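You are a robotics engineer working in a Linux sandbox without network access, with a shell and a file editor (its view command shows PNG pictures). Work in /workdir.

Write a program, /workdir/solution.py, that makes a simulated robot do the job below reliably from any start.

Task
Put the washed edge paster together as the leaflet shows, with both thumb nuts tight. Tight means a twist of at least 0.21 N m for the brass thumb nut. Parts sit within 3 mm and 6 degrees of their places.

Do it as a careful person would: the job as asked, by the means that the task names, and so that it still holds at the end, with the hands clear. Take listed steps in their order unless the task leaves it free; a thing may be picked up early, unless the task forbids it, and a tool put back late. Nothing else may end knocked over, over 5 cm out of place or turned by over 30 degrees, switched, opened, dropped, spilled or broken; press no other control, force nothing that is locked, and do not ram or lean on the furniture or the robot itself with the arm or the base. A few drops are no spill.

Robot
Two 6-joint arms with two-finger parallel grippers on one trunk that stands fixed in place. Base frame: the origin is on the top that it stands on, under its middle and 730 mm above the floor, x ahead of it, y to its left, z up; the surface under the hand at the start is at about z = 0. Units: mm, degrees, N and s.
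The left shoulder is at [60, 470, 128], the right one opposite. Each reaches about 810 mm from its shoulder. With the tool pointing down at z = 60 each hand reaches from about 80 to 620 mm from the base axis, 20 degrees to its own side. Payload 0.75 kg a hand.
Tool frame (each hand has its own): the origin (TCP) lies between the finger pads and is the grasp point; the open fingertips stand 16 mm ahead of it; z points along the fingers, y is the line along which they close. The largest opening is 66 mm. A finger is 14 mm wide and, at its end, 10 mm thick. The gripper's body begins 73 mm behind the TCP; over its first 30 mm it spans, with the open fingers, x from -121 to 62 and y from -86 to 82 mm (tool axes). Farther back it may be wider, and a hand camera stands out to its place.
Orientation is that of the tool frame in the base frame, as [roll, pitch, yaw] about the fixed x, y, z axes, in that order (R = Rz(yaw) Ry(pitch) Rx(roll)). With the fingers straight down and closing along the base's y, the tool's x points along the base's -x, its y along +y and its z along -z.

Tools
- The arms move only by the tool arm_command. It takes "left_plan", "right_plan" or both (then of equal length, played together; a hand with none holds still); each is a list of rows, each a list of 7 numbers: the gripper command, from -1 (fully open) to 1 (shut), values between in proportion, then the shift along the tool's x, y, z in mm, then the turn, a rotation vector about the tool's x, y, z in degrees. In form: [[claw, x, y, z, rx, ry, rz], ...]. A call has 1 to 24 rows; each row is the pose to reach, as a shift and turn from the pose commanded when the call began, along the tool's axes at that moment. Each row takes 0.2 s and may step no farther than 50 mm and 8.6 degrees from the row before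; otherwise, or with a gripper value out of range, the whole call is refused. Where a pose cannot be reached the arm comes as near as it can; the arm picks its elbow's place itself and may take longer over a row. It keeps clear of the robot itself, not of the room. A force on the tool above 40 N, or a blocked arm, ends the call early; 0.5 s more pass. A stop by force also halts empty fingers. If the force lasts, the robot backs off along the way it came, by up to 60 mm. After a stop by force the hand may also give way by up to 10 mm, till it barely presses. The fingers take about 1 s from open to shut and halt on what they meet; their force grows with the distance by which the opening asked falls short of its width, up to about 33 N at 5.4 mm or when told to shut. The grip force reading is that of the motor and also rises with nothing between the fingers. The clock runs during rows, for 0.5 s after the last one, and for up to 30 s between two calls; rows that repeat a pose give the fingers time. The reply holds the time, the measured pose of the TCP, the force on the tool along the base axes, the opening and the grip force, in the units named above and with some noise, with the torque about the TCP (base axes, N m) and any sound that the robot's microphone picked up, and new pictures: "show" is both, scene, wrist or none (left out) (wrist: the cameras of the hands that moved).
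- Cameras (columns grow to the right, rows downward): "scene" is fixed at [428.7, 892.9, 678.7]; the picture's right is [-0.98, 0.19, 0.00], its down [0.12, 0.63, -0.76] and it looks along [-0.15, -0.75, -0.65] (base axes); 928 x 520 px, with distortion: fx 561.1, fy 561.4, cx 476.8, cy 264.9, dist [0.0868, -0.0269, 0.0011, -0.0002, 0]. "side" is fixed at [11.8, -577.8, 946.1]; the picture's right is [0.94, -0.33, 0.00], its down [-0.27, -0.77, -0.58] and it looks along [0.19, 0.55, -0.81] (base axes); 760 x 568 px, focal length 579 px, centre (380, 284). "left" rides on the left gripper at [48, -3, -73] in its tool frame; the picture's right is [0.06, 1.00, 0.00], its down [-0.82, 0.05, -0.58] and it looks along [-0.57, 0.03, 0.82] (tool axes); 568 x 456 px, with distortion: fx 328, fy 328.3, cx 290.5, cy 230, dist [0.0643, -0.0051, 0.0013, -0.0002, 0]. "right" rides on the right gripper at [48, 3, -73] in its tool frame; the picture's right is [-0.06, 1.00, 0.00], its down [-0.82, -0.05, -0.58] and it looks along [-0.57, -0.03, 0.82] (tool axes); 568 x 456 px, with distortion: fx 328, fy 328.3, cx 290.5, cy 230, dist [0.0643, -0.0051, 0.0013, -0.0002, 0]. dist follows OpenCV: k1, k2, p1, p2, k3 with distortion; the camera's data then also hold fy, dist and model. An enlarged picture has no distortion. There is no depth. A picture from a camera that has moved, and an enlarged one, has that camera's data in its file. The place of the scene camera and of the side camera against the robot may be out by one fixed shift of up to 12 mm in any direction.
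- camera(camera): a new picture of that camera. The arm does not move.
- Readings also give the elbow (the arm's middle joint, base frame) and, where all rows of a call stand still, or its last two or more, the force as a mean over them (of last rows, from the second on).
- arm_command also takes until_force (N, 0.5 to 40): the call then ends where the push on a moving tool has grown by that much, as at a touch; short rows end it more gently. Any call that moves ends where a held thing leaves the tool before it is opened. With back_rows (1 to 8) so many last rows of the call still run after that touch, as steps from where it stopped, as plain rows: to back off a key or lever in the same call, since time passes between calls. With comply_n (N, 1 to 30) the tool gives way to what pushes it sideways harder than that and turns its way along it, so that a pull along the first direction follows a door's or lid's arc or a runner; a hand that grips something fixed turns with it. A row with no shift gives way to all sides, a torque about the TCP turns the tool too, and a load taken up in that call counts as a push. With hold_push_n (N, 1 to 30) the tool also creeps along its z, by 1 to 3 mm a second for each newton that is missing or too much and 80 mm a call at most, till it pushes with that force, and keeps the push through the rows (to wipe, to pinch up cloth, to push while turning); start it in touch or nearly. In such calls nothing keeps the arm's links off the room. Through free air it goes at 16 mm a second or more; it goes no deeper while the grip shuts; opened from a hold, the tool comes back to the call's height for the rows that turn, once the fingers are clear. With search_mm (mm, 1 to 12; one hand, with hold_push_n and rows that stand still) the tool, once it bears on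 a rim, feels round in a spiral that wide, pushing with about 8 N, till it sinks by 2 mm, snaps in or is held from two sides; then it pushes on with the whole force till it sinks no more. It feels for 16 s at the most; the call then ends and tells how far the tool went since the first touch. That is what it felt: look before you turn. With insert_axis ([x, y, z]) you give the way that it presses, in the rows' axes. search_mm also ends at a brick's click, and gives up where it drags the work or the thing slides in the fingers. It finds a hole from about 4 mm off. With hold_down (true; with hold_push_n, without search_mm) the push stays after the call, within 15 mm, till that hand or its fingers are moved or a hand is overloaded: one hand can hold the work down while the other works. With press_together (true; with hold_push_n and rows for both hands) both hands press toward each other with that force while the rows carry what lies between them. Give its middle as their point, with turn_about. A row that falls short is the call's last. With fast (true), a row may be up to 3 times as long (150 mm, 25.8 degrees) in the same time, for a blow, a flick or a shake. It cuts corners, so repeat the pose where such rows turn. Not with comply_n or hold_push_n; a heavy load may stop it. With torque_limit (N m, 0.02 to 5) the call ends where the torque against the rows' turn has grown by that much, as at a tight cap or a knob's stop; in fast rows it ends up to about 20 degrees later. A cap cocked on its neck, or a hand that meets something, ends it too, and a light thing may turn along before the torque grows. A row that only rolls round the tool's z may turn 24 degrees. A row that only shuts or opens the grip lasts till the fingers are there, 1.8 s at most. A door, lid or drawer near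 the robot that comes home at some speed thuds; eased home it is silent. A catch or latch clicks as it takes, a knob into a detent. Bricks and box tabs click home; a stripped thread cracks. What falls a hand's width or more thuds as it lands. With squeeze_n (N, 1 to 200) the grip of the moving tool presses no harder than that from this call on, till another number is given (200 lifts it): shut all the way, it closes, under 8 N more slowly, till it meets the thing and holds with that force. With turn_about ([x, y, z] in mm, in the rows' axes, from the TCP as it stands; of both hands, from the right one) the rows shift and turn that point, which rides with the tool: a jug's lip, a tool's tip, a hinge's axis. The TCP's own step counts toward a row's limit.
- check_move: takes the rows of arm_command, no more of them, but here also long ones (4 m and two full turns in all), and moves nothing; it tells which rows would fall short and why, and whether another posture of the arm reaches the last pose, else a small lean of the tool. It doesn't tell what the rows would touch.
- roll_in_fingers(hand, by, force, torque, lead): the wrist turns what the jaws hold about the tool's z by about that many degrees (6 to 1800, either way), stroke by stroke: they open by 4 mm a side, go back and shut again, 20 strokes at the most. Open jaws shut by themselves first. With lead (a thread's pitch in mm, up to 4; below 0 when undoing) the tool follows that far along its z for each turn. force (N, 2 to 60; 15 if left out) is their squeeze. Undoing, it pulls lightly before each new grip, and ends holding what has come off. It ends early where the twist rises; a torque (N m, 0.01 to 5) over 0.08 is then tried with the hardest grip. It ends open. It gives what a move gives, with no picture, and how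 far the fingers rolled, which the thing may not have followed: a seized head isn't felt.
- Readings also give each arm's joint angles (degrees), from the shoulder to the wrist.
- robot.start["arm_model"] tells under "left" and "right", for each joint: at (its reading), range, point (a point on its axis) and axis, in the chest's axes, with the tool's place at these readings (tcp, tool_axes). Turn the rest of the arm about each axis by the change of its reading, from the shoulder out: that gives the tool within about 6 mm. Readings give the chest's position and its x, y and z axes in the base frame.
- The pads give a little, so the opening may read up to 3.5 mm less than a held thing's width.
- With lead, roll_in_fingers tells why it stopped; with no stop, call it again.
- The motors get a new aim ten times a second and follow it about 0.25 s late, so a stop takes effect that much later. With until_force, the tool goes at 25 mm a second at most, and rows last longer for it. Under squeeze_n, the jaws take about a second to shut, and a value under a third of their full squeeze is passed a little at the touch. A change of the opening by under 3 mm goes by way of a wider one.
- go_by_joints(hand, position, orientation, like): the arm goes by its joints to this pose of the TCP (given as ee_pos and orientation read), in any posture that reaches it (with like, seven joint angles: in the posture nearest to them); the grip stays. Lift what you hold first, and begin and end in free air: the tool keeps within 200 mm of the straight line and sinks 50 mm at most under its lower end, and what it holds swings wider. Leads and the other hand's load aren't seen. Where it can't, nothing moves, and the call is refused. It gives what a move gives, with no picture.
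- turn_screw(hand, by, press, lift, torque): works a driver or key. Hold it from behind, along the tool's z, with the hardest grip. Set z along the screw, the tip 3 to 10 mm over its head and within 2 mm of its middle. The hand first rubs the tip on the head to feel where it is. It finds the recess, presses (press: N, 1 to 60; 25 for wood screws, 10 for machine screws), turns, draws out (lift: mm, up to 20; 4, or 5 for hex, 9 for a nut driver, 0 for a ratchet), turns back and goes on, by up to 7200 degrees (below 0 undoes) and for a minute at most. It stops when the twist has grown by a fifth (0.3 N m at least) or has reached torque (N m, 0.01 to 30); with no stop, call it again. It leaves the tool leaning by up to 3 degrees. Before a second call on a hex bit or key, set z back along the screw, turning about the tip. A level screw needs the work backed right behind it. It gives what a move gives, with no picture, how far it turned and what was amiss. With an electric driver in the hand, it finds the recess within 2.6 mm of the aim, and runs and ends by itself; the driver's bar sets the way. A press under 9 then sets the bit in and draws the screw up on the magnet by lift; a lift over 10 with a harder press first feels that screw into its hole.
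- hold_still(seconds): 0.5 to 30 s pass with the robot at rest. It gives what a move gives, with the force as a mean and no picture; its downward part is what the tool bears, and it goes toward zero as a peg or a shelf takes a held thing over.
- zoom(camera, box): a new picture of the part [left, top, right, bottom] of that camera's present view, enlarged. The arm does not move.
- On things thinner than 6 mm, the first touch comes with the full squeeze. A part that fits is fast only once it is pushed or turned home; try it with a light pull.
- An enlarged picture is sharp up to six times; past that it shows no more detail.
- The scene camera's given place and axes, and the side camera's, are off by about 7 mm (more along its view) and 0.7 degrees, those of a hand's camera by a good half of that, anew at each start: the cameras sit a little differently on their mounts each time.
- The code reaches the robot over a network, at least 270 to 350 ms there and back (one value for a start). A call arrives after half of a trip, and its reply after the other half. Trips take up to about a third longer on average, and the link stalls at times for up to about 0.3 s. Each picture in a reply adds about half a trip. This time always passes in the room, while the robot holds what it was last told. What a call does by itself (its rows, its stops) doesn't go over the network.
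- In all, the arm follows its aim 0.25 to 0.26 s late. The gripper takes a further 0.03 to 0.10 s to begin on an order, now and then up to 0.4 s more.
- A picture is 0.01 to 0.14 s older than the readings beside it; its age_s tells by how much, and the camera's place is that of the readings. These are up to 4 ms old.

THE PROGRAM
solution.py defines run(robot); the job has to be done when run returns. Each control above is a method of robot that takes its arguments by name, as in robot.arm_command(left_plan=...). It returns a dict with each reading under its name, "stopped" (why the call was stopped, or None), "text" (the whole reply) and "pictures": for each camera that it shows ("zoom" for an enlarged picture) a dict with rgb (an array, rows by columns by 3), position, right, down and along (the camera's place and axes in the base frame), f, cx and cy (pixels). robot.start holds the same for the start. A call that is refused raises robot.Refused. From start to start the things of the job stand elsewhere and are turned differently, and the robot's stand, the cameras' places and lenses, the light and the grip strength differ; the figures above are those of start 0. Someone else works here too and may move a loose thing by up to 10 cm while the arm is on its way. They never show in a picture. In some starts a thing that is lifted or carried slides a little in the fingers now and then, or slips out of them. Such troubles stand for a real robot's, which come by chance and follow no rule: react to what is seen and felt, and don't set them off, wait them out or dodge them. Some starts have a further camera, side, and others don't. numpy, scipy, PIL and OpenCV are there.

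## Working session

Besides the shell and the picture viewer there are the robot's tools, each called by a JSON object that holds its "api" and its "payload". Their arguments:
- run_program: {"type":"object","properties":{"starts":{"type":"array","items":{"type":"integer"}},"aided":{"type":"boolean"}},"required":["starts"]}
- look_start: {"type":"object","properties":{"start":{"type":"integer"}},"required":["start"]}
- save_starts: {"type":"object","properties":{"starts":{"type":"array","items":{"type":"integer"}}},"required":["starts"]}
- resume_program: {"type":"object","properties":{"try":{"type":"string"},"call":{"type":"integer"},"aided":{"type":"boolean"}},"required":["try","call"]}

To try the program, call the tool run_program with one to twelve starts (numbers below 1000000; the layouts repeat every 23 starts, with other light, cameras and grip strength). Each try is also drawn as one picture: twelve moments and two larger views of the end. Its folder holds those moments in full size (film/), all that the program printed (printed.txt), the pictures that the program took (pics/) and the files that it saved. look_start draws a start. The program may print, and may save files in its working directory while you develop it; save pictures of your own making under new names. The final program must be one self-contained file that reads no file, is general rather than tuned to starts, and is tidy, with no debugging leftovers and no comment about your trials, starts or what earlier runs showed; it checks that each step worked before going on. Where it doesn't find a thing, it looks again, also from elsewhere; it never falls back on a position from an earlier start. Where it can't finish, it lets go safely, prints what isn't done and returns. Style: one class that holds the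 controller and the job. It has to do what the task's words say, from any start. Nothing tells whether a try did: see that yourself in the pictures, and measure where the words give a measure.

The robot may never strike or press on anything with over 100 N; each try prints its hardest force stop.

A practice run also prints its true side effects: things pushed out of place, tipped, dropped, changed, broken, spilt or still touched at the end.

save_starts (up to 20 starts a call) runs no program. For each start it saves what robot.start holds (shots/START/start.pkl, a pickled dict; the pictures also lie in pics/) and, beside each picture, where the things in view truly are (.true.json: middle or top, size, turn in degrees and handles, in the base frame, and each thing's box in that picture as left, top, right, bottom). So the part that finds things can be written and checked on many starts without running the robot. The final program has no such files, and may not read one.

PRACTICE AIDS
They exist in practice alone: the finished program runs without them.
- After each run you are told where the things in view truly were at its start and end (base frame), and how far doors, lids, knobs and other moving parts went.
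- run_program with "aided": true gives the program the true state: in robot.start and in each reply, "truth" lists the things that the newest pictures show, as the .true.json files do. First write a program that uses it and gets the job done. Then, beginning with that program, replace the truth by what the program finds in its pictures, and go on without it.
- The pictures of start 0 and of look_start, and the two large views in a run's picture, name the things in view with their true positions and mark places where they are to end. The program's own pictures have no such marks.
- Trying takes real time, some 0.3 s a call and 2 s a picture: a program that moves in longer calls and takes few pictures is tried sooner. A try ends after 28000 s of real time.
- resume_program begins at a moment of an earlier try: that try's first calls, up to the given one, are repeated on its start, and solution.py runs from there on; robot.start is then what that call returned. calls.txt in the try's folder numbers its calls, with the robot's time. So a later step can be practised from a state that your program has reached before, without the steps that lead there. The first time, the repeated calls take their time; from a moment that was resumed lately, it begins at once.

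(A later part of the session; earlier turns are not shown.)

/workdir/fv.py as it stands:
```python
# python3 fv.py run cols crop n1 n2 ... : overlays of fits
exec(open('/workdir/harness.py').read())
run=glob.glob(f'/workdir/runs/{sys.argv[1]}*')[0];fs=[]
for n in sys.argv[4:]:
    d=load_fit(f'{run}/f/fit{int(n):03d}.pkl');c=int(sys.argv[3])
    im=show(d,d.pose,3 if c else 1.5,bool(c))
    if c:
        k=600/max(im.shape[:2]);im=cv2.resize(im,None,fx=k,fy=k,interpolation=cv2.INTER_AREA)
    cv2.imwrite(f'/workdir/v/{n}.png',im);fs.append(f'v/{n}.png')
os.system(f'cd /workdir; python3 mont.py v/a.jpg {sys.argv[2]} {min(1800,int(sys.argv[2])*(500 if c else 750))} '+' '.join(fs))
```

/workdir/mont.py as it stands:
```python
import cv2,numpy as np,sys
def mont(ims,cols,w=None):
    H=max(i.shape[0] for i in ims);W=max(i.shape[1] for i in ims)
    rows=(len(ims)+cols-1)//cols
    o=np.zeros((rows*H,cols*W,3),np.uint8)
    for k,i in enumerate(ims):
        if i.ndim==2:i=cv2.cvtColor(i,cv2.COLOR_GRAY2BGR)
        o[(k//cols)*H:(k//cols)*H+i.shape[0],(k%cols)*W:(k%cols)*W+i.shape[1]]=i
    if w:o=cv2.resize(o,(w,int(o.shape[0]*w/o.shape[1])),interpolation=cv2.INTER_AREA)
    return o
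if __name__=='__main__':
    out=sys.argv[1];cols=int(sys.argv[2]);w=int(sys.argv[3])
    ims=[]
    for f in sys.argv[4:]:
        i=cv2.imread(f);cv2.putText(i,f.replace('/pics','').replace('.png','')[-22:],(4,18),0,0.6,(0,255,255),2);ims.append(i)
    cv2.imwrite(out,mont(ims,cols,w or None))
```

{"api": "run_program", "payload": {"starts": [72,73,75,77,79,81,82], "aided": true}}

```text
start 72: the program ran to its end; ended at 1126 s after 614 calls; force stops 0; side effects: none; picture: runs/035_start72/film.png
truly, at the start (base frame, mm): edge paster frame middle [352.0, -127.0, 59.0], turned -91.0 degrees; white paste trough middle [153.0, -108.0, 13.0], turned -71.0 degrees; brass bearing middle [242.0, 84.0, 12.0], turned -27.0 degrees; blue bearing middle [78.0, 45.0, 17.0], turned -41.0 degrees; keeper plate middle [160.0, -260.0, 6.0], turned 82.0 degrees; brass bearing middle [288.0, 200.0, 12.0], turned -165.0 degrees; blue bearing middle [229.0, 9.0, 17.0], turned -44.0 degrees; keeper plate middle [194.0, -436.0, 6.0], turned -2.0 degrees; steel paste roller middle [296.0, -487.0, 21.0], turned 100.0 degrees; grey rubber roller middle [483.0, -434.0, 15.0], turned -93.0 degrees; red paste wiper middle [445.0, 308.0, 38.0], turned 25.0 degrees; yellow feed table middle [233.0, 335.0, 39.0], turned -111.0 degrees; brass thumb nut middle [204.0, -341.0, 9.0], turned -1.0 degrees; brass thumb nut middle [208.0, -540.0, 9.0], turned -155.0 degrees; letter a block middle [323.0, 486.0, 14.0], turned -90.0 degrees; letter e block middle [255.0, 486.0, 14.0], turned -96.0 degrees
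truly, at the end (base frame, mm): edge paster frame middle [352.0, -127.0, 59.0], turned -91.0 degrees; white paste trough middle [360.0, -127.0, 27.0], turned -91.0 degrees; brass bearing middle [358.0, -206.0, 46.0], turned -91.0 degrees; blue bearing middle [358.0, -206.0, 75.0], turned -91.0 degrees; keeper plate middle [358.0, -204.0, 99.0], turned 87.0 degrees; brass bearing middle [361.0, -50.0, 46.0], turned 89.0 degrees; blue bearing middle [361.0, -49.0, 75.0], turned 89.0 degrees; keeper plate middle [451.0, -89.0, 6.0], turned 174.0 degrees; steel paste roller middle [359.0, -138.0, 52.0], turned -91.0 degrees; grey rubber roller middle [359.0, -128.0, 86.0], turned -91.0 degrees; red paste wiper middle [445.0, 308.0, 38.0], turned 25.0 degrees; yellow feed table middle [233.0, 335.0, 39.0], turned -111.0 degrees; brass thumb nut middle [204.0, -341.0, 9.0], turned -1.0 degrees; brass thumb nut middle [208.0, -540.0, 9.0], turned -155.0 degrees; letter a block middle [323.0, 486.0, 14.0], turned -90.0 degrees; letter h block middle [323.0, 548.0, 14.0], turned -82.0 degrees
Trouble: the keeper plate is not in the fingers as it should be.
Trouble: the right hand was held up: stopped in row 8 (right hand): the held thing left the tool; the commanded pose is now the measured one.
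Trouble: no hand can get at the keeper plate.
Trouble: no hand can get at the keeper plate.
Trouble: no hand can get at the keeper plate.
Trouble: no hand can get at the keeper plate.
Trouble: no hand can get at the keeper plate.
Trouble: no hand can get at the keeper plate.
Not done: keeper plate, thumb nut, feed table, wiper 
real 1069 cpu 229 calls 614

start 73: the program ran to its end; ended at 1397 s after 792 calls; force stops 0; side effects: none; picture: runs/035_start73/film.png
truly, at the start (base frame, mm): edge paster frame middle [229.0, -85.0, 59.0], turned -10.0 degrees; white paste trough middle [236.0, 164.0, 13.0], turned -57.0 degrees; brass bearing middle [221.0, 255.0, 12.0], turned 154.0 degrees; blue bearing middle [400.0, 169.0, 17.0], turned 99.0 degrees; keeper plate middle [76.0, -293.0, 6.0], turned 12.0 degrees; brass bearing middle [135.0, 358.0, 12.0], turned 158.0 degrees; blue bearing middle [18.0, 142.0, 17.0], turned -99.0 degrees; keeper plate middle [179.0, -369.0, 6.0], turned -115.0 degrees; steel paste roller middle [329.0, -359.0, 34.0], turned -87.0 degrees; grey rubber roller middle [390.0, -138.0, 15.0], turned -94.0 degrees; red paste wiper middle [373.0, 61.0, 38.0], turned 157.0 degrees; yellow feed table middle [346.0, 314.0, 39.0], turned 22.0 degrees; brass thumb nut middle [240.0, -508.0, 9.0], turned 97.0 degrees; brass thumb nut middle [152.0, -283.0, 9.0], turned -72.0 degrees; letter a block middle [273.0, 536.0, 14.0], turned -90.0 degrees; red lock key middle [345.0, 630.0, 12.0], turned -90.0 degrees
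truly, at the end (base frame, mm): edge paster frame middle [229.0, -85.0, 59.0], turned -10.0 degrees; white paste trough middle [230.0, -77.0, 27.0], turned 170.0 degrees; brass bearing middle [153.0, -64.0, 46.0], turned 170.0 degrees; blue bearing middle [154.0, -63.0, 75.0], turned -10.0 degrees; keeper plate middle [154.0, -64.0, 99.0], turned -10.0 degrees; brass bearing middle [307.0, -91.0, 46.0], turned -10.0 degrees; blue bearing middle [308.0, -91.0, 75.0], turned -10.0 degrees; keeper plate middle [307.0, -90.0, 99.0], turned 170.0 degrees; steel paste roller middle [239.0, -79.0, 52.0], turned -10.0 degrees; grey rubber roller middle [230.0, -77.0, 86.0], turned 170.0 degrees; red paste wiper middle [236.0, -41.0, 52.0], turned -10.0 degrees; yellow feed table middle [221.0, -127.0, 53.0], turned -10.0 degrees; brass thumb nut middle [311.0, -69.0, 113.0], turned -98.0 degrees; brass thumb nut middle [158.0, -41.0, 113.0], turned 170.0 degrees; letter a block middle [273.0, 536.0, 14.0], turned -90.0 degrees; roller cradle middle [363.0, -347.0, 18.0], turned -87.0 degrees
Trouble: the left hand was held up: stopped in row 2 (left hand): the held thing left the tool; the commanded pose is now the measured one.
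The edge paster is put together, and both thumb nuts are tight. 
real 1274 cpu 140 calls 792

start 75: the program ran to its end; ended at 1438 s after 820 calls; force stops 0; side effects: none; picture: runs/035_start75/film.png
truly, at the start (base frame, mm): edge paster frame middle [312.0, -50.0, 59.0], turned -90.0 degrees; white paste trough middle [160.0, 123.0, 13.0], turned -143.0 degrees; brass bearing middle [440.0, 164.0, 12.0], turned -172.0 degrees; blue bearing middle [177.0, 226.0, 17.0], turned 125.0 degrees; keeper plate middle [160.0, -268.0, 6.0], turned 131.0 degrees; brass bearing middle [248.0, 275.0, 12.0], turned -68.0 degrees; blue bearing middle [162.0, 370.0, 17.0], turned 110.0 degrees; keeper plate middle [194.0, -424.0, 6.0], turned -100.0 degrees; steel paste roller middle [405.0, -339.0, 34.0], turned -94.0 degrees; grey rubber roller middle [453.0, -103.0, 15.0], turned -71.0 degrees; red paste wiper middle [397.0, 257.0, 38.0], turned -147.0 degrees; yellow feed table middle [293.0, 426.0, 39.0], turned -101.0 degrees; brass thumb nut middle [237.0, -205.0, 9.0], turned -24.0 degrees; brass thumb nut middle [134.0, -144.0, 9.0], turned 133.0 degrees; leaflet middle [624.0, -50.0, 133.0], turned -90.0 degrees; roller cradle middle [441.0, -331.0, 18.0], turned -94.0 degrees
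truly, at the end (base frame, mm): edge paster frame middle [312.0, -50.0, 59.0], turned -90.0 degrees; white paste trough middle [320.0, -50.0, 27.0], turned 90.0 degrees; brass bearing middle [320.0, 27.0, 46.0], turned 90.0 degrees; blue bearing middle [320.0, 28.0, 75.0], turned 90.0 degrees; keeper plate middle [320.0, -127.0, 99.0], turned 90.0 degrees; brass bearing middle [320.0, -129.0, 46.0], turned -90.0 degrees; blue bearing middle [320.0, -129.0, 75.0], turned 90.0 degrees; keeper plate middle [319.0, 27.0, 99.0], turned 90.0 degrees; steel paste roller middle [320.0, -61.0, 52.0], turned -90.0 degrees; grey rubber roller middle [320.0, -51.0, 86.0], turned -90.0 degrees; red paste wiper middle [357.0, -50.0, 52.0], turned -90.0 degrees; yellow feed table middle [270.0, -50.0, 53.0], turned -90.0 degrees; brass thumb nut middle [343.0, -128.0, 113.0], turned -11.0 degrees; brass thumb nut middle [343.0, 28.0, 113.0], turned -143.0 degrees; letter a block middle [323.0, 536.0, 14.0], turned -90.0 degrees; letter e block middle [255.0, 536.0, 14.0], turned -96.0 degrees
Trouble: the trough is not where it was.
The edge paster is put together, and both thumb nuts are tight. 
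real 1286 cpu 143 calls 820

start 77: the program ran to its end; ended at 1419 s after 711 calls; force stops 0; side effects: none; picture: runs/035_start77/film.png
truly, at the start (base frame, mm): edge paster frame middle [312.0, -100.0, 59.0], turned -90.0 degrees; white paste trough middle [302.0, 123.0, 13.0], turned -31.0 degrees; brass bearing middle [275.0, 255.0, 12.0], turned -107.0 degrees; blue bearing middle [532.0, 204.0, 17.0], turned 25.0 degrees; keeper plate middle [452.0, -45.0, 6.0], turned -49.0 degrees; brass bearing middle [395.0, 67.0, 12.0], turned -46.0 degrees; blue bearing middle [148.0, 55.0, 17.0], turned -172.0 degrees; keeper plate middle [466.0, -186.0, 6.0], turned -110.0 degrees; steel paste roller middle [131.0, -199.0, 21.0], turned 71.0 degrees; grey rubber roller middle [412.0, -244.0, 15.0], turned -180.0 degrees; red paste wiper middle [129.0, 339.0, 16.0], turned 180.0 degrees; yellow feed table middle [420.0, 293.0, 39.0], turned 113.0 degrees; brass thumb nut middle [256.0, -414.0, 9.0], turned -157.0 degrees; brass thumb nut middle [387.0, -592.0, 9.0], turned -22.0 degrees; roller cradle middle [395.0, -370.0, 18.0], turned -90.0 degrees; leaflet middle [624.0, -100.0, 133.0], turned -90.0 degrees
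truly, at the end (base frame, mm): edge paster frame middle [312.0, -100.0, 59.0], turned -90.0 degrees; white paste trough middle [320.0, -99.0, 27.0], turned 90.0 degrees; brass bearing middle [320.0, -21.0, 46.0], turned 90.0 degrees; blue bearing middle [320.0, -21.0, 75.0], turned 90.0 degrees; keeper plate middle [320.0, -22.0, 99.0], turned -90.0 degrees; brass bearing middle [320.0, -178.0, 46.0], turned 90.0 degrees; blue bearing middle [320.0, -178.0, 75.0], turned -90.0 degrees; keeper plate middle [319.0, -178.0, 99.0], turned 90.0 degrees; steel paste roller middle [319.0, -110.0, 52.0], turned -90.0 degrees; grey rubber roller middle [320.0, -101.0, 86.0], turned -90.0 degrees; red paste wiper middle [356.0, -100.0, 52.0], turned -90.0 degrees; yellow feed table middle [270.0, -100.0, 53.0], turned -90.0 degrees; brass thumb nut middle [343.0, -22.0, 113.0], turned 16.0 degrees; brass thumb nut middle [343.0, -178.0, 113.0], turned 32.0 degrees; letter a block middle [323.0, 486.0, 14.0], turned -90.0 degrees; roller cradle middle [395.0, -370.0, 18.0], turned -90.0 degrees
The edge paster is put together, and both thumb nuts are tight. 
real 1242 cpu 169 calls 711

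start 79: the program ran to its end; ended at 1608 s after 873 calls; force stops 0; side effects: none; picture: runs/035_start79/film.png
truly, at the start (base frame, mm): edge paster frame middle [267.0, -78.0, 59.0], turned -85.0 degrees; white paste trough middle [271.0, 288.0, 13.0], turned 31.0 degrees; brass bearing middle [537.0, 248.0, 12.0], turned -97.0 degrees; blue bearing middle [135.0, -59.0, 17.0], turned -14.0 degrees; keeper plate middle [87.0, -6.0, 6.0], turned -8.0 degrees; brass bearing middle [62.0, 286.0, 12.0], turned 102.0 degrees; blue bearing middle [125.0, 177.0, 17.0], turned -142.0 degrees; keeper plate middle [179.0, -286.0, 6.0], turned -78.0 degrees; steel paste roller middle [343.0, -318.0, 34.0], turned -97.0 degrees; grey rubber roller middle [447.0, -189.0, 20.0], turned 90.0 degrees; red paste wiper middle [236.0, 105.0, 38.0], turned 100.0 degrees; yellow feed table middle [393.0, 146.0, 39.0], turned -104.0 degrees; brass thumb nut middle [94.0, -222.0, 9.0], turned 174.0 degrees; brass thumb nut middle [259.0, -255.0, 9.0], turned -147.0 degrees; roller cradle middle [379.0, -312.0, 18.0], turned -97.0 degrees; letter a block middle [273.0, 536.0, 14.0], turned -90.0 degrees
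truly, at the end (base frame, mm): edge paster frame middle [267.0, -78.0, 59.0], turned -85.0 degrees; white paste trough middle [276.0, -77.0, 27.0], turned -85.0 degrees; brass bearing middle [282.0, -155.0, 46.0], turned -85.0 degrees; blue bearing middle [282.0, -155.0, 75.0], turned -85.0 degrees; keeper plate middle [269.0, 2.0, 99.0], turned 94.0 degrees; brass bearing middle [268.0, 1.0, 46.0], turned 95.0 degrees; blue bearing middle [268.0, 1.0, 75.0], turned 95.0 degrees; keeper plate middle [281.0, -154.0, 99.0], turned -85.0 degrees; steel paste roller middle [276.0, -88.0, 52.0], turned -85.0 degrees; grey rubber roller middle [275.0, -77.0, 86.0], turned 95.0 degrees; red paste wiper middle [312.0, -74.0, 52.0], turned -84.0 degrees; yellow feed table middle [225.0, -81.0, 53.0], turned -85.0 degrees; brass thumb nut middle [291.0, 3.0, 113.0], turned -114.0 degrees; brass thumb nut middle [305.0, -153.0, 113.0], turned -161.0 degrees; letter a block middle [273.0, 536.0, 14.0], turned -90.0 degrees; letter h block middle [273.0, 598.0, 14.0], turned -82.0 degrees
Trouble: the trough is not where it was.
The edge paster is put together, and both thumb nuts are tight. 
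real 1504 cpu 225 calls 873

start 81: the program ran to its end; ended at 1510 s after 834 calls; force stops 0; side effects: none; picture: runs/035_start81/film.png
truly, at the start (base frame, mm): edge paster frame middle [196.0, -177.0, 59.0], turned 2.0 degrees; white paste trough middle [289.0, -23.0, 13.0], turned 64.0 degrees; brass bearing middle [70.0, 45.0, 12.0], turned 105.0 degrees; blue bearing middle [64.0, 274.0, 17.0], turned 7.0 degrees; keeper plate middle [477.0, 19.0, 6.0], turned 164.0 degrees; brass bearing middle [212.0, 176.0, 12.0], turned 0.0 degrees; blue bearing middle [317.0, 193.0, 17.0], turned -82.0 degrees; keeper plate middle [187.0, 79.0, 6.0], turned 44.0 degrees; steel paste roller middle [373.0, -230.0, 34.0], turned -93.0 degrees; grey rubber roller middle [133.0, -332.0, 15.0], turned -158.0 degrees; red paste wiper middle [427.0, 102.0, 38.0], turned 18.0 degrees; yellow feed table middle [646.0, 327.0, 39.0], turned -83.0 degrees; brass thumb nut middle [234.0, -368.0, 9.0], turned 71.0 degrees; brass thumb nut middle [389.0, -14.0, 9.0], turned 23.0 degrees; letter a block middle [323.0, 586.0, 14.0], turned -90.0 degrees; letter e block middle [255.0, 586.0, 14.0], turned -96.0 degrees
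truly, at the end (base frame, mm): edge paster frame middle [196.0, -176.0, 59.0], turned 2.0 degrees; white paste trough middle [195.0, -168.0, 27.0], turned -178.0 degrees; brass bearing middle [118.0, -171.0, 46.0], turned -178.0 degrees; blue bearing middle [274.0, -165.0, 75.0], turned -178.0 degrees; keeper plate middle [274.0, -165.0, 99.0], turned -177.0 degrees; brass bearing middle [274.0, -165.0, 46.0], turned 2.0 degrees; blue bearing middle [117.0, -171.0, 75.0], turned 2.0 degrees; keeper plate middle [118.0, -171.0, 99.0], turned -178.0 degrees; steel paste roller middle [205.0, -167.0, 52.0], turned 2.0 degrees; grey rubber roller middle [197.0, -168.0, 86.0], turned -178.0 degrees; red paste wiper middle [194.0, -132.0, 52.0], turned 2.0 degrees; yellow feed table middle [197.0, -218.0, 53.0], turned 2.0 degrees; brass thumb nut middle [116.0, -148.0, 113.0], turned 60.0 degrees; brass thumb nut middle [272.0, -142.0, 113.0], turned 96.0 degrees; letter a block middle [323.0, 586.0, 14.0], turned -90.0 degrees; letter e block middle [255.0, 586.0, 14.0], turned -96.0 degrees
Trouble: the brass bearing is not where it was.
The edge paster is put together, and both thumb nuts are tight. 
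real 1320 cpu 151 calls 834

start 82: the program ran to its end; ended at 1927 s after 1051 calls; force stops 0; side effects: none; picture: runs/035_start82/film.png
truly, at the start (base frame, mm): edge paster frame middle [323.0, -22.0, 59.0], turned -102.0 degrees; white paste trough middle [48.0, 142.0, 13.0], turned 63.0 degrees; brass bearing middle [402.0, 271.0, 12.0], turned -3.0 degrees; blue bearing middle [190.0, 262.0, 17.0], turned 46.0 degrees; keeper plate middle [184.0, -197.0, 6.0], turned 25.0 degrees; brass bearing middle [553.0, 341.0, 12.0], turned 111.0 degrees; blue bearing middle [335.0, 460.0, 17.0], turned 178.0 degrees; keeper plate middle [156.0, -65.0, 6.0], turned 162.0 degrees; steel paste roller middle [435.0, -286.0, 26.0], turned -14.0 degrees; grey rubber roller middle [258.0, -421.0, 15.0], turned 79.0 degrees; red paste wiper middle [326.0, 188.0, 38.0], turned -135.0 degrees; yellow feed table middle [325.0, 341.0, 39.0], turned 89.0 degrees; brass thumb nut middle [81.0, -130.0, 9.0], turned -101.0 degrees; brass thumb nut middle [197.0, -345.0, 9.0], turned -123.0 degrees; leaflet middle [605.0, 66.0, 133.0], turned -90.0 degrees; roller cradle middle [399.0, -264.0, 18.0], turned -92.0 degrees
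truly, at the end (base frame, mm): edge paster frame middle [323.0, -22.0, 59.0], turned -102.0 degrees; white paste trough middle [331.0, -24.0, 27.0], turned 78.0 degrees; brass bearing middle [347.0, 53.0, 46.0], turned 78.0 degrees; blue bearing middle [347.0, 53.0, 75.0], turned -102.0 degrees; keeper plate middle [315.0, -100.0, 99.0], turned 78.0 degrees; brass bearing middle [314.0, -101.0, 46.0], turned 78.0 degrees; blue bearing middle [315.0, -101.0, 75.0], turned -102.0 degrees; keeper plate middle [347.0, 53.0, 99.0], turned 78.0 degrees; steel paste roller middle [328.0, -35.0, 52.0], turned -102.0 degrees; grey rubber roller middle [331.0, -24.0, 86.0], turned 78.0 degrees; red paste wiper middle [326.0, 188.0, 38.0], turned -135.0 degrees; yellow feed table middle [325.0, 341.0, 39.0], turned 89.0 degrees; brass thumb nut middle [337.0, -105.0, 113.0], turned 122.0 degrees; brass thumb nut middle [370.0, -61.0, 28.0], turned 78.0 degrees; leaflet middle [605.0, 66.0, 133.0], turned -90.0 degrees; roller cradle middle [399.0, -264.0, 18.0], turned -92.0 degrees
Trouble: the right hand was held up: stopped in row 11 (right hand): the held thing left the tool; the commanded pose is now the measured one.
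Trouble: the thumb nut is not in its place.
Trouble: the thumb nut was not found.
Trouble: the thumb nut was not found.
Trouble: the thumb nut was not found.
Trouble: the thumb nut was not found.
KeyError: 'cap' 
real 1657 cpu 279 calls 1051
```

```bash
cd /workdir; tail -3 mem.txt; sort -k3 -n mem.txt | tail -2; cat > lg.sh <<'E'
#!/bin/bash
# lg.sh run pattern before after
sed 's/\[[0-9]*\]//g' runs/$1/log.txt | grep -n -m${5:-1} -B$3 -A$4 "$2" | cut -c1-170
E
chmod +x lg.sh; ./lg.sh 035_start72 "Trouble" 22 50
```

```text
20:12:30 Mem:            3987         684        3090          13         448        3302
20:13:30 Mem:            3987         676        3118          13         428        3311
20:14:30 Mem:            3987         373        3363          13         485        3613
20:13:30 Mem:            3987         676        3118          13         428        3311
20:14:30 Mem:            3987         373        3363          13         485        3613
228-  frame: 0.75 of 277 [ 0.1 -0.2  0.  -0.  -0.  -0.1]
229-  room 2.1
230-    z 124.1 miss [-0.3 -0.3 -1.6 -0.1  0.3 -0. ]
231-    lining up [-0.3 -0.3  3.4] [-0.1  0.3 -0. ]
232-    dip 4.5 0.0 z 119.1 [-1.1 -1.1 -5.6 -1.   1.3 -0. ]
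233-    z 92.6 miss [-0.7 -0.2  1.  -0.1  0.3 -0.1]
234-== call 333 t=627.0 keeper plate
235-  frame: 0.68 of 352 [ 0.1 -0.2 -0.  -0.  -0.   0. ]
236-  seated keeper plate: 0.94 of 332 [-0.7  1.1  0.1  0.4 -0.1 -0.3]
237-== call 336 t=630.3 keeper plate
238-== call 357 t=635.0 keeper plate
239-  keeper plate: 0.92@[ 196. -438.   -0.] 0.58@[ 220. -435.   11.] 0.30@[ 201. -453.   36.]
240-== call 401 t=698.6 keeper plate
241-  keeper plate: 0.78@[ 170. -412.   -0.] 0.64@[ 173. -416.   11.] 0.33@[ 163. -441.   36.]
242-keeper plate: right hand, cost 4.9, to the frame
243-  keeper plate: 0.98 of 290 [ 0.1 -0.2  0.5  0.   0.  -0.2]
244-  at the part [ 0.7  0.9  0.3 -0.1  0.3 -0.2]
245-  closed to 20.6 on 22
246-    z 22.2 miss [-0.4  0.6  0.   0.4 -0.1  0. ]
247-  held keeper plate: 0.90 of 195 [-0.6 -0.   0.3  0.3  0.6 -0.2] 20.6
248-  vantage [16, 30, 43]
249-  held keeper plate: 0.26 of 218 [-2.3 -0.9 -0.3  0.1 -2.2 -0.9] 20.6
250:Trouble: the keeper plate is not in the fingers as it should be.
251-   SAID 431 stopped in row 8 (right hand): the held thing left the tool; the commanded pose is now the measured one
252-Trouble: the right hand was held up: stopped in row 8 (right hand): the held thing left the tool; the commanded pose is now the measured one.
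253-== call 432 t=746.5 keeper plate
254-  keeper plate: 0.77@[463. -27.   0.] 0.28@[497. -77.  11.] 0.15@[438. -16.  36.]
255-== call 457 t=800.5 keeper plate
256-  keeper plate: 0.83@[463. -90.  -0.] 0.40@[ 275. -197.   11.] 0.36@[457. -94.  10.]
257-== call 488 t=863.2 keeper plate
258-  keeper plate: 0.92@[462. -31.  -0.] 0.47@[472. -34.  11.] 0.29@[453. -53.  36.]
259-== call 527 t=937.3 keeper plate
260-  keeper plate: 0.84@[461. -93.  -0.] 0.52@[65. 29. -0.] 0.36@[455. -96.  10.]
261-== call 558 t=1000.1 keeper plate
262-  keeper plate: 0.93@[460. -34.   0.] 0.52@[483. -42.  11.] 0.24@[250. 321.   0.]
263-== call 596 t=1067.1 keeper plate
264-  keeper plate: 0.80@[456. -93.   0.] 0.52@[360. -11.  11.] 0.42@[448. -84.  11.]
265-Trouble: no hand can get at the keeper plate.
266-== call 612 t=1090.6 keeper plate
267-Trouble: no hand can get at the keeper plate.
268-== call 612 t=1090.6 keeper plate
269-Trouble: no hand can get at the keeper plate.
270-== call 612 t=1090.6 keeper plate
271-Trouble: no hand can get at the keeper plate.
272-== call 612 t=1090.6 keeper plate
273-Trouble: no hand can get at the keeper plate.
274-== call 612 t=1090.6 keeper plate
275-Trouble: no hand can get at the keeper plate.
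276-== call 612 t=1090.6 keeper plate
277-Trouble: no hand can get at the keeper plate.
278-== call 612 t=1090.6 keeper plate
279-Trouble: no hand can get at the keeper plate.
280-== call 612 t=1090.6 keeper plate
281-Trouble: no hand can get at the keeper plate.
282-== call 612 t=1090.6 keeper plate
283-Trouble: no hand can get at the keeper plate.
284-== call 612 t=1090.6 keeper plate
285-Trouble: no hand can get at the keeper plate.
286-== call 612 t=1090.6 keeper plate
287-Trouble: no hand can get at the keeper plate.
288-== call 612 t=1090.6 keeper plate
289-Trouble: no hand can get at the keeper plate.
290-Not done: keeper plate, thumb nut, feed table, wiper
```

```bash
cd /workdir; ./lg.sh 035_start82 "Trouble" 10 100 | grep -v "wrist \|at the nut"
```

```text
294-== call 366 t=746.6 keeper plate
295-== call 366 t=746.6 thumb nut
296-thumb nut: right hand, cost 0.5, to the frame
297-  thumb nut: 0.85 of 318 [ 0.4  0.2 -0.3  0.4 -0.   0.2]
298-  at the part [-0.2 -1.  -0.4 -0.1 -0.  -0.1]
299-  closed to 26.9 on 27.5
300-    z 22.1 miss [-1.3 -1.  -0.3  0.  -0.1 -0.1]
301-  held thumb nut: 0.91 of 245 [-0.4 -0.  -0.3  0.  -0.8  0. ] 26.9
302-  vantage [23, 20, 16, 31, 25, 24, 6, 34, 47]
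303-   SAID 392 heard: thud stopped in row 11 (right hand): the held thing left the tool; the commanded pose is now the measured one
304:Trouble: the right hand was held up: stopped in row 11 (right hand): the held thing left the tool; the commanded pose is now the measured one.
305-== call 393 t=782.1 thumb nut
306-  thumb nut: 0.87@[ 174. -288.   17.] 0.80@[ 173. -289.   -1.] 0.66@[ 178. -285.    5.]
307-thumb nut: right hand, cost 0.1, to the frame
308-  thumb nut: 0.84 of 318 [-0.8  0.4 -0.7  0.3  0.   2.5]
309-  at the part [ 0.7 -0.1 -0.7 -0.   0.3  0.2]
310-  closed to 26.5 on 27.5
311-    z 21.3 miss [-0.8 -0.8  0.3 -0.1  0.2  0.2]
312-  held thumb nut: 0.94 of 226 [-0.6  0.  -0.1  0.2 -0.4 -0. ] 26.5
313-  vantage [23, 20, 16, 30, 25, 22, 8, 34, 47]
314-  held thumb nut: 0.86 of 227 [ 0.5  0.   2.9  0.2  0.6 -0. ] 26.4
315-  frame: 0.91 of 230 [-0.5 -0.2  0.2 -0.  -0.1 -0.1]
316-  room 11.4
317-    z 143.2 miss [-0.1  1.6  0.   0.1  0.2  0.2]
318-    z 132.2 miss [-0.4 -1.1 -3.1 -0.3  0.  -0.2]
319-  held thumb nut: 0.81 of 228 [-0.3  0.1  0.9 -0.1 -1.3 -0. ] 26.4
320-  frame: 0.81 of 226 [ 0.   0.1  0.4 -0.   0.  -0. ]
321-  room 11.4
322-    z 124.3 miss [-0.9  0.5  0.5 -0.2 -0.2  0.2]
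323-    lining up [-0.9  0.5  5.5] [-0.2 -0.2  0.2]
324-    lining up [-0.5 -0.   4. ] [ 0.  -0.   0.1]
325-    lining up [-0.  -0.5  4.1] [ 0.  -0.  -0.1]
326-    dip 4.5 0.0 z 119.3 [ 0.  -0.1 -1.5 -0.4  0.4 -0.1]
327-    dip 4 3.5 z 119.3 [ 0.2 -0.2 -4.9 -0.6  0.7  0.1]
328-    z 111.8 miss [ 0.5  0.   0.9  0.1 -0.2 -0. ]
329-== call 438 t=845.7 thumb nut
330-  frame: 0.93 of 224 [-0.3 -0.1  0.4 -0.  -0.  -0. ]
331-  seated thumb nut: 0.76 of 318 [ 0.1  0.4 -0.3  0.6 -0.3 -0.1]
332-== call 441 t=848.1 thumb nut
333-  frame: 0.89 of 348 [ 0.3  0.2  0.6 -0.1 -0.  -0. ]
360-   SAID 490 stopped in row 13 (right hand): the torque grew by the amount asked; the commanded pose is now the measured one
362-    twists [0.08 0.25 0.33 0.35]
363-  frame: 0.89 of 269 [ 0.1 -0.4  0.4 -0.   0.  -0.1]
364-  seated thumb nut: 0.69 of 318 [ 0.   0.3 -0.9 -0.1  0.   0. ]
365-== call 501 t=975.3 thumb nut
366-thumb nut: right hand, cost 14.5, to the table
367-  thumb nut: 0.83 of 284 [ 0.2  0.4  0.7  0.2 -0.1  1.1]
368-  at the part [ 0.8  0.  -0.9 -0.1 -0.1  0.2]
369-  closed to 26.8 on 27.5
370-    z 38.1 miss [0.3 0.7 0.1 0.2 0.1 0.1]
371-  held thumb nut: 0.74 of 248 [-0.6 -0.1 -0.3 -0.   2.   0. ] 26.8
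372-  held thumb nut: 0.72 of 252 [ 0.1 -0.  -0.3 -0.1  0.5  0. ] 26.8
373-    z 29.6 miss [-0.4  0.2  0.6  0.3 -0.3 -0.1]
374-    z 21.6 miss [-0.2 -0.6 -0.7 -0.1 -0.4  0.1]
375-    z 16.6 miss [-0.1 -0.5 -0.2 -0.1 -0.2  0.1]
376-    z 12.1 miss [ 0.5  0.7  1.4 -0.1 -0.1 -0.1]
377-== call 524 t=1029.8 thumb nut
378-thumb nut: right hand, cost 5.6, to the frame
379-  thumb nut: 0.88 of 244 [ 2.1 -3.8  1.2  3.4 -0.3 -1.6]
380-  at the part [ 1.3  0.8 -1.8  0.1  0.3  0.4]
381-  closed to 26.3 on 27.5
382-    z 32.1 miss [ 0.3 -1.1 -0.9  0.2  0.3 -0.4]
383-  held thumb nut: 0.79 of 186 [-3.  -0.2  9.9 -0.   4.3  0.1] 26.3
384-  vantage [6, 5, 6, 6, 5, 5, 7, 5, 6]
385-  held thumb nut: 0.77 of 189 [-0.2 -0.1  0.3  0.2  0.1 -0.2] 26.3
386-  frame: 0.78 of 89 [-3.4  1.4 -1.3  0.1 -0.   2.9]
387-  room 10.5
388-    z 141.7 miss [ 0.5 -0.8 -2.  -0.6  0.   0.2]
389-    z 130.7 miss [ 0.8 -1.6 -0.5 -0.5 -0.4  0.1]
390-  held thumb nut: 0.63 of 190 [-0.   0.   0.1  0.  -0.  -0. ] 26.3
391-  frame: 0.62 of 52 [ 0.9  0.6 -1.2 -0.1 -0.  -0.1]
392-  room 10.5
393-    z 122.8 miss [-1.  -0.9 -0.5 -0.3 -0.3  0.2]
394-    lining up [-1.  -0.9  4.5] [-0.3 -0.3  0.2]
395-    lining up [-0.5 -1.1  3.3] [-0.1 -0.2  0.2]
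396-    lining up [ 0.4 -1.2  1.4] [-0.3  0.1 -0.1]
397-    lining up [-0.  -0.4  2.5] [0.  0.1 0.1]
398-    dip 4.5 0.0 z 117.8 [ 0.2 -0.3 -3.2 -0.3  0.2  0.3]
399-    z 110.3 miss [0.9 0.7 4.1 0.5 0.2 0. ]
400-    dip 4 0 z 112.3 [ 1.1  0.9  2.2  0.5  0.2 -0.1]
401-    dip 4 4 z 112.3 [ 3.2  1.3  2.2  0.8  0.2 -0.5]
402-    dip 6 5 z 112.3 [ 6.6  2.4  2.6  1.1 -0.1 -0.9]
403-    dip 7 0 z 112.3 [ 6.6  2.5  2.5  1.2  0.2 -1. ]
404-    z 130.8 miss [-0.7 -1.  -3.8 -0.3  0.1 -0.1]
```

```bash
cd /workdir; export OMP_NUM_THREADS=1 OPENBLAS_NUM_THREADS=1; sed -n '403,470p' runs/035_start82/log.txt | cut -c1-150; grep -n "held keeper plate: 0.26" runs/035_start72/log.txt | cut -c1-60; sed -n '379p;383p;385,386p;390,391p' runs/035_start82/log.txt | cut -c1-50; sort -k4 -n mem.txt | tail -2
```

```text
    dip 7 0 z 112.3 [ 6.6  2.5  2.5  1.2  0.2 -1. ]
    z 130.8 miss [-0.7 -1.  -3.8 -0.3  0.1 -0.1]
[217][218]  held thumb nut: 0.63 of 190 [-0.1  0.   0.1 -0.   0.   0. ] 26.3
[219][220]  frame: 0.62 of 57 [ 0.5  0.1 -1.1 -0.  -0.  -0.1]
  room 10.5
    z 122.9 miss [-0.1 -0.9 -2.6 -0.6 -0.2  0. ]
    lining up [-0.1 -0.9  2.4] [-0.6 -0.2  0. ]
    lining up [ 0.5 -0.2  1. ] [-0.2 -0.1  0.2]
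    lining up [-1.8 -2.3 -1.3] [-0.5  0.4  0.1]
    lining up [-1.9 -1.3  1. ] [-0.2  0.4  0.2]
    lining up [ 0.1 -0.8  1.7] [-0.1  0.1 -0.1]
    dip 4.5 0.0 z 117.9 [ 0.8 -0.8 -2.8 -0.4 -0.2  0.3]
    dip 4 3.5 z 117.9 [ 1.8 -1.7 -4.1 -0.6 -0.3  0.3]
    z 110.4 miss [ 2.2 -0.9  3.5  0.4 -0.1 -0.1]
    dip 4 0 z 112.4 [ 2.4 -0.8  1.5  0.3  0.  -0.3]
    dip 4 4 z 112.4 [ 3.8 -0.5  1.9  0.5 -0.1 -0.4]
    dip 6 5 z 112.4 [ 6.4 -1.4 -4.3  0.   0.1 -0.7]
== call 599 t=1141.0 thumb nut
[221][222]  frame: 0.00 of 0 [0. 0. 0. 0. 0. 0.]
[223][224]  seated thumb nut: 0.19 of 374 [ 2.2 -0.1 12.7 -7.3 -1.   0.5]
[225][226]  frame: 0.77 of 400 [ 2.2 -2.4  0.4 -0.1 -0.  -2.7]
[227][228]  seated thumb nut: 0.00 of 325 [0. 0. 0. 0. 0. 0.]
[229][230]  frame: 0.91 of 400 [ 0.2  0.1 -0.2  0.  -0.   0.1]
[231][232]  seated thumb nut: 0.00 of 332 [0. 0. 0. 0. 0. 0.]
Trouble: the thumb nut is not in its place.
== call 607 t=1154.7 thumb nut
  thumb nut: 0.07@[ 422. -184.    6.]
  thumb nut: -0.04@[ 354. -308.    6.]
  thumb nut:
  thumb nut: 0.04@[273. 586.   6.]
Trouble: the thumb nut was not found.
== call 701 t=1313.6 thumb nut
  thumb nut:
  thumb nut:
  thumb nut:
  thumb nut:
Trouble: the thumb nut was not found.
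== call 797 t=1472.3 thumb nut
  thumb nut:
  thumb nut:
  thumb nut:
  thumb nut: 0.23@[316. 634.   6.]
Trouble: the thumb nut was not found.
== call 887 t=1633.5 thumb nut
  thumb nut:
  thumb nut:
  thumb nut:
  thumb nut:
Trouble: the thumb nut was not found.
== call 977 t=1795.3 thumb nut
  thumb nut:
  thumb nut:
  thumb nut: 0.06@[272. 649.   6.]
Traceback (most recent call last):
  File "<string>", line 79, in drive
  File "/workdir/src/g_job.py", line 853, in run
    while steps and self.persist(functools.partial(self.advance, *steps[0]), 8 + 8 * len(steps[0][1])):
                    ~~~~~~~~~~~~^^^^^^^^^^^^^^^^^^^^^^^^^^^^^^^^^^^^^^^^^^^^^^^^^^^^^^^^^^^^^^^^^^^^^^
  File "/workdir/src/g_job.py", line 836, in persist
    if action():
       ~~~~~~^^
  File "<string>", line 67, in _adv
  File "/workdir/src/g_job.py", line 812, in advance
    self.search(kind)
    ~~~~~~~~~~~^^^^^^
  File "/workdir/src/g_job.py", line 305, in search
    self.look_over(TABLE[distances < radius], shots, need, distance)
    ~~~~~~~~~~~~~~^^^^^^^^^^^^^^^^^^^^^^^^^^^^^^^^^^^^^^^^^^^^^^^^^^
249:[149][150]  held keeper plate: 0.26 of 218 [-2.3 -0.9 -0
[205][206]  thumb nut: 0.88 of 244 [ 2.1 -3.8  1.2
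[207][208]  held thumb nut: 0.79 of 186 [-3.  -0.2
[209][210]  held thumb nut: 0.77 of 189 [-0.2 -0.1
[211][212]  frame: 0.78 of 89 [-3.4  1.4 -1.3  0.1
[213][214]  held thumb nut: 0.63 of 190 [-0.   0. 
[215][216]  frame: 0.62 of 52 [ 0.9  0.6 -1.2 -0.1
18:29:05 Mem:            3987        3791         254          13         129         195
18:30:22 Mem:            3987        3902          84          13          39          84
```

```bash
cd /workdir; export OMP_NUM_THREADS=1 OPENBLAS_NUM_THREADS=1; sed -n '367p;371p' runs/035_start82/log.txt | cut -c1-50; grep -E "thumb nut: [0-9.]+@" runs/035_start82/log.txt | head -3| cut -c1-150; python3 fv.py 035_start82 3 0 199 202 205 208 211 215; cp v/a.jpg v/b.jpg; python3 fv.py 035_start72 3 0 145 147 149
```

```text
[199][200]  thumb nut: 0.83 of 284 [ 0.2  0.4  0.7
[201][202]  held thumb nut: 0.74 of 248 [-0.6 -0.1
  thumb nut: 0.92@[  75. -129.   -0.] 0.91@[ 192. -344.    0.] 0.66@[  69. -134.    5.]
  thumb nut: 0.91@[ 192. -344.    0.] 0.62@[ 192. -337.    6.] 0.60@[ 191. -344.   21.]
  thumb nut: 0.87@[ 174. -288.   17.] 0.80@[ 173. -289.   -1.] 0.66@[ 178. -285.    5.]
```

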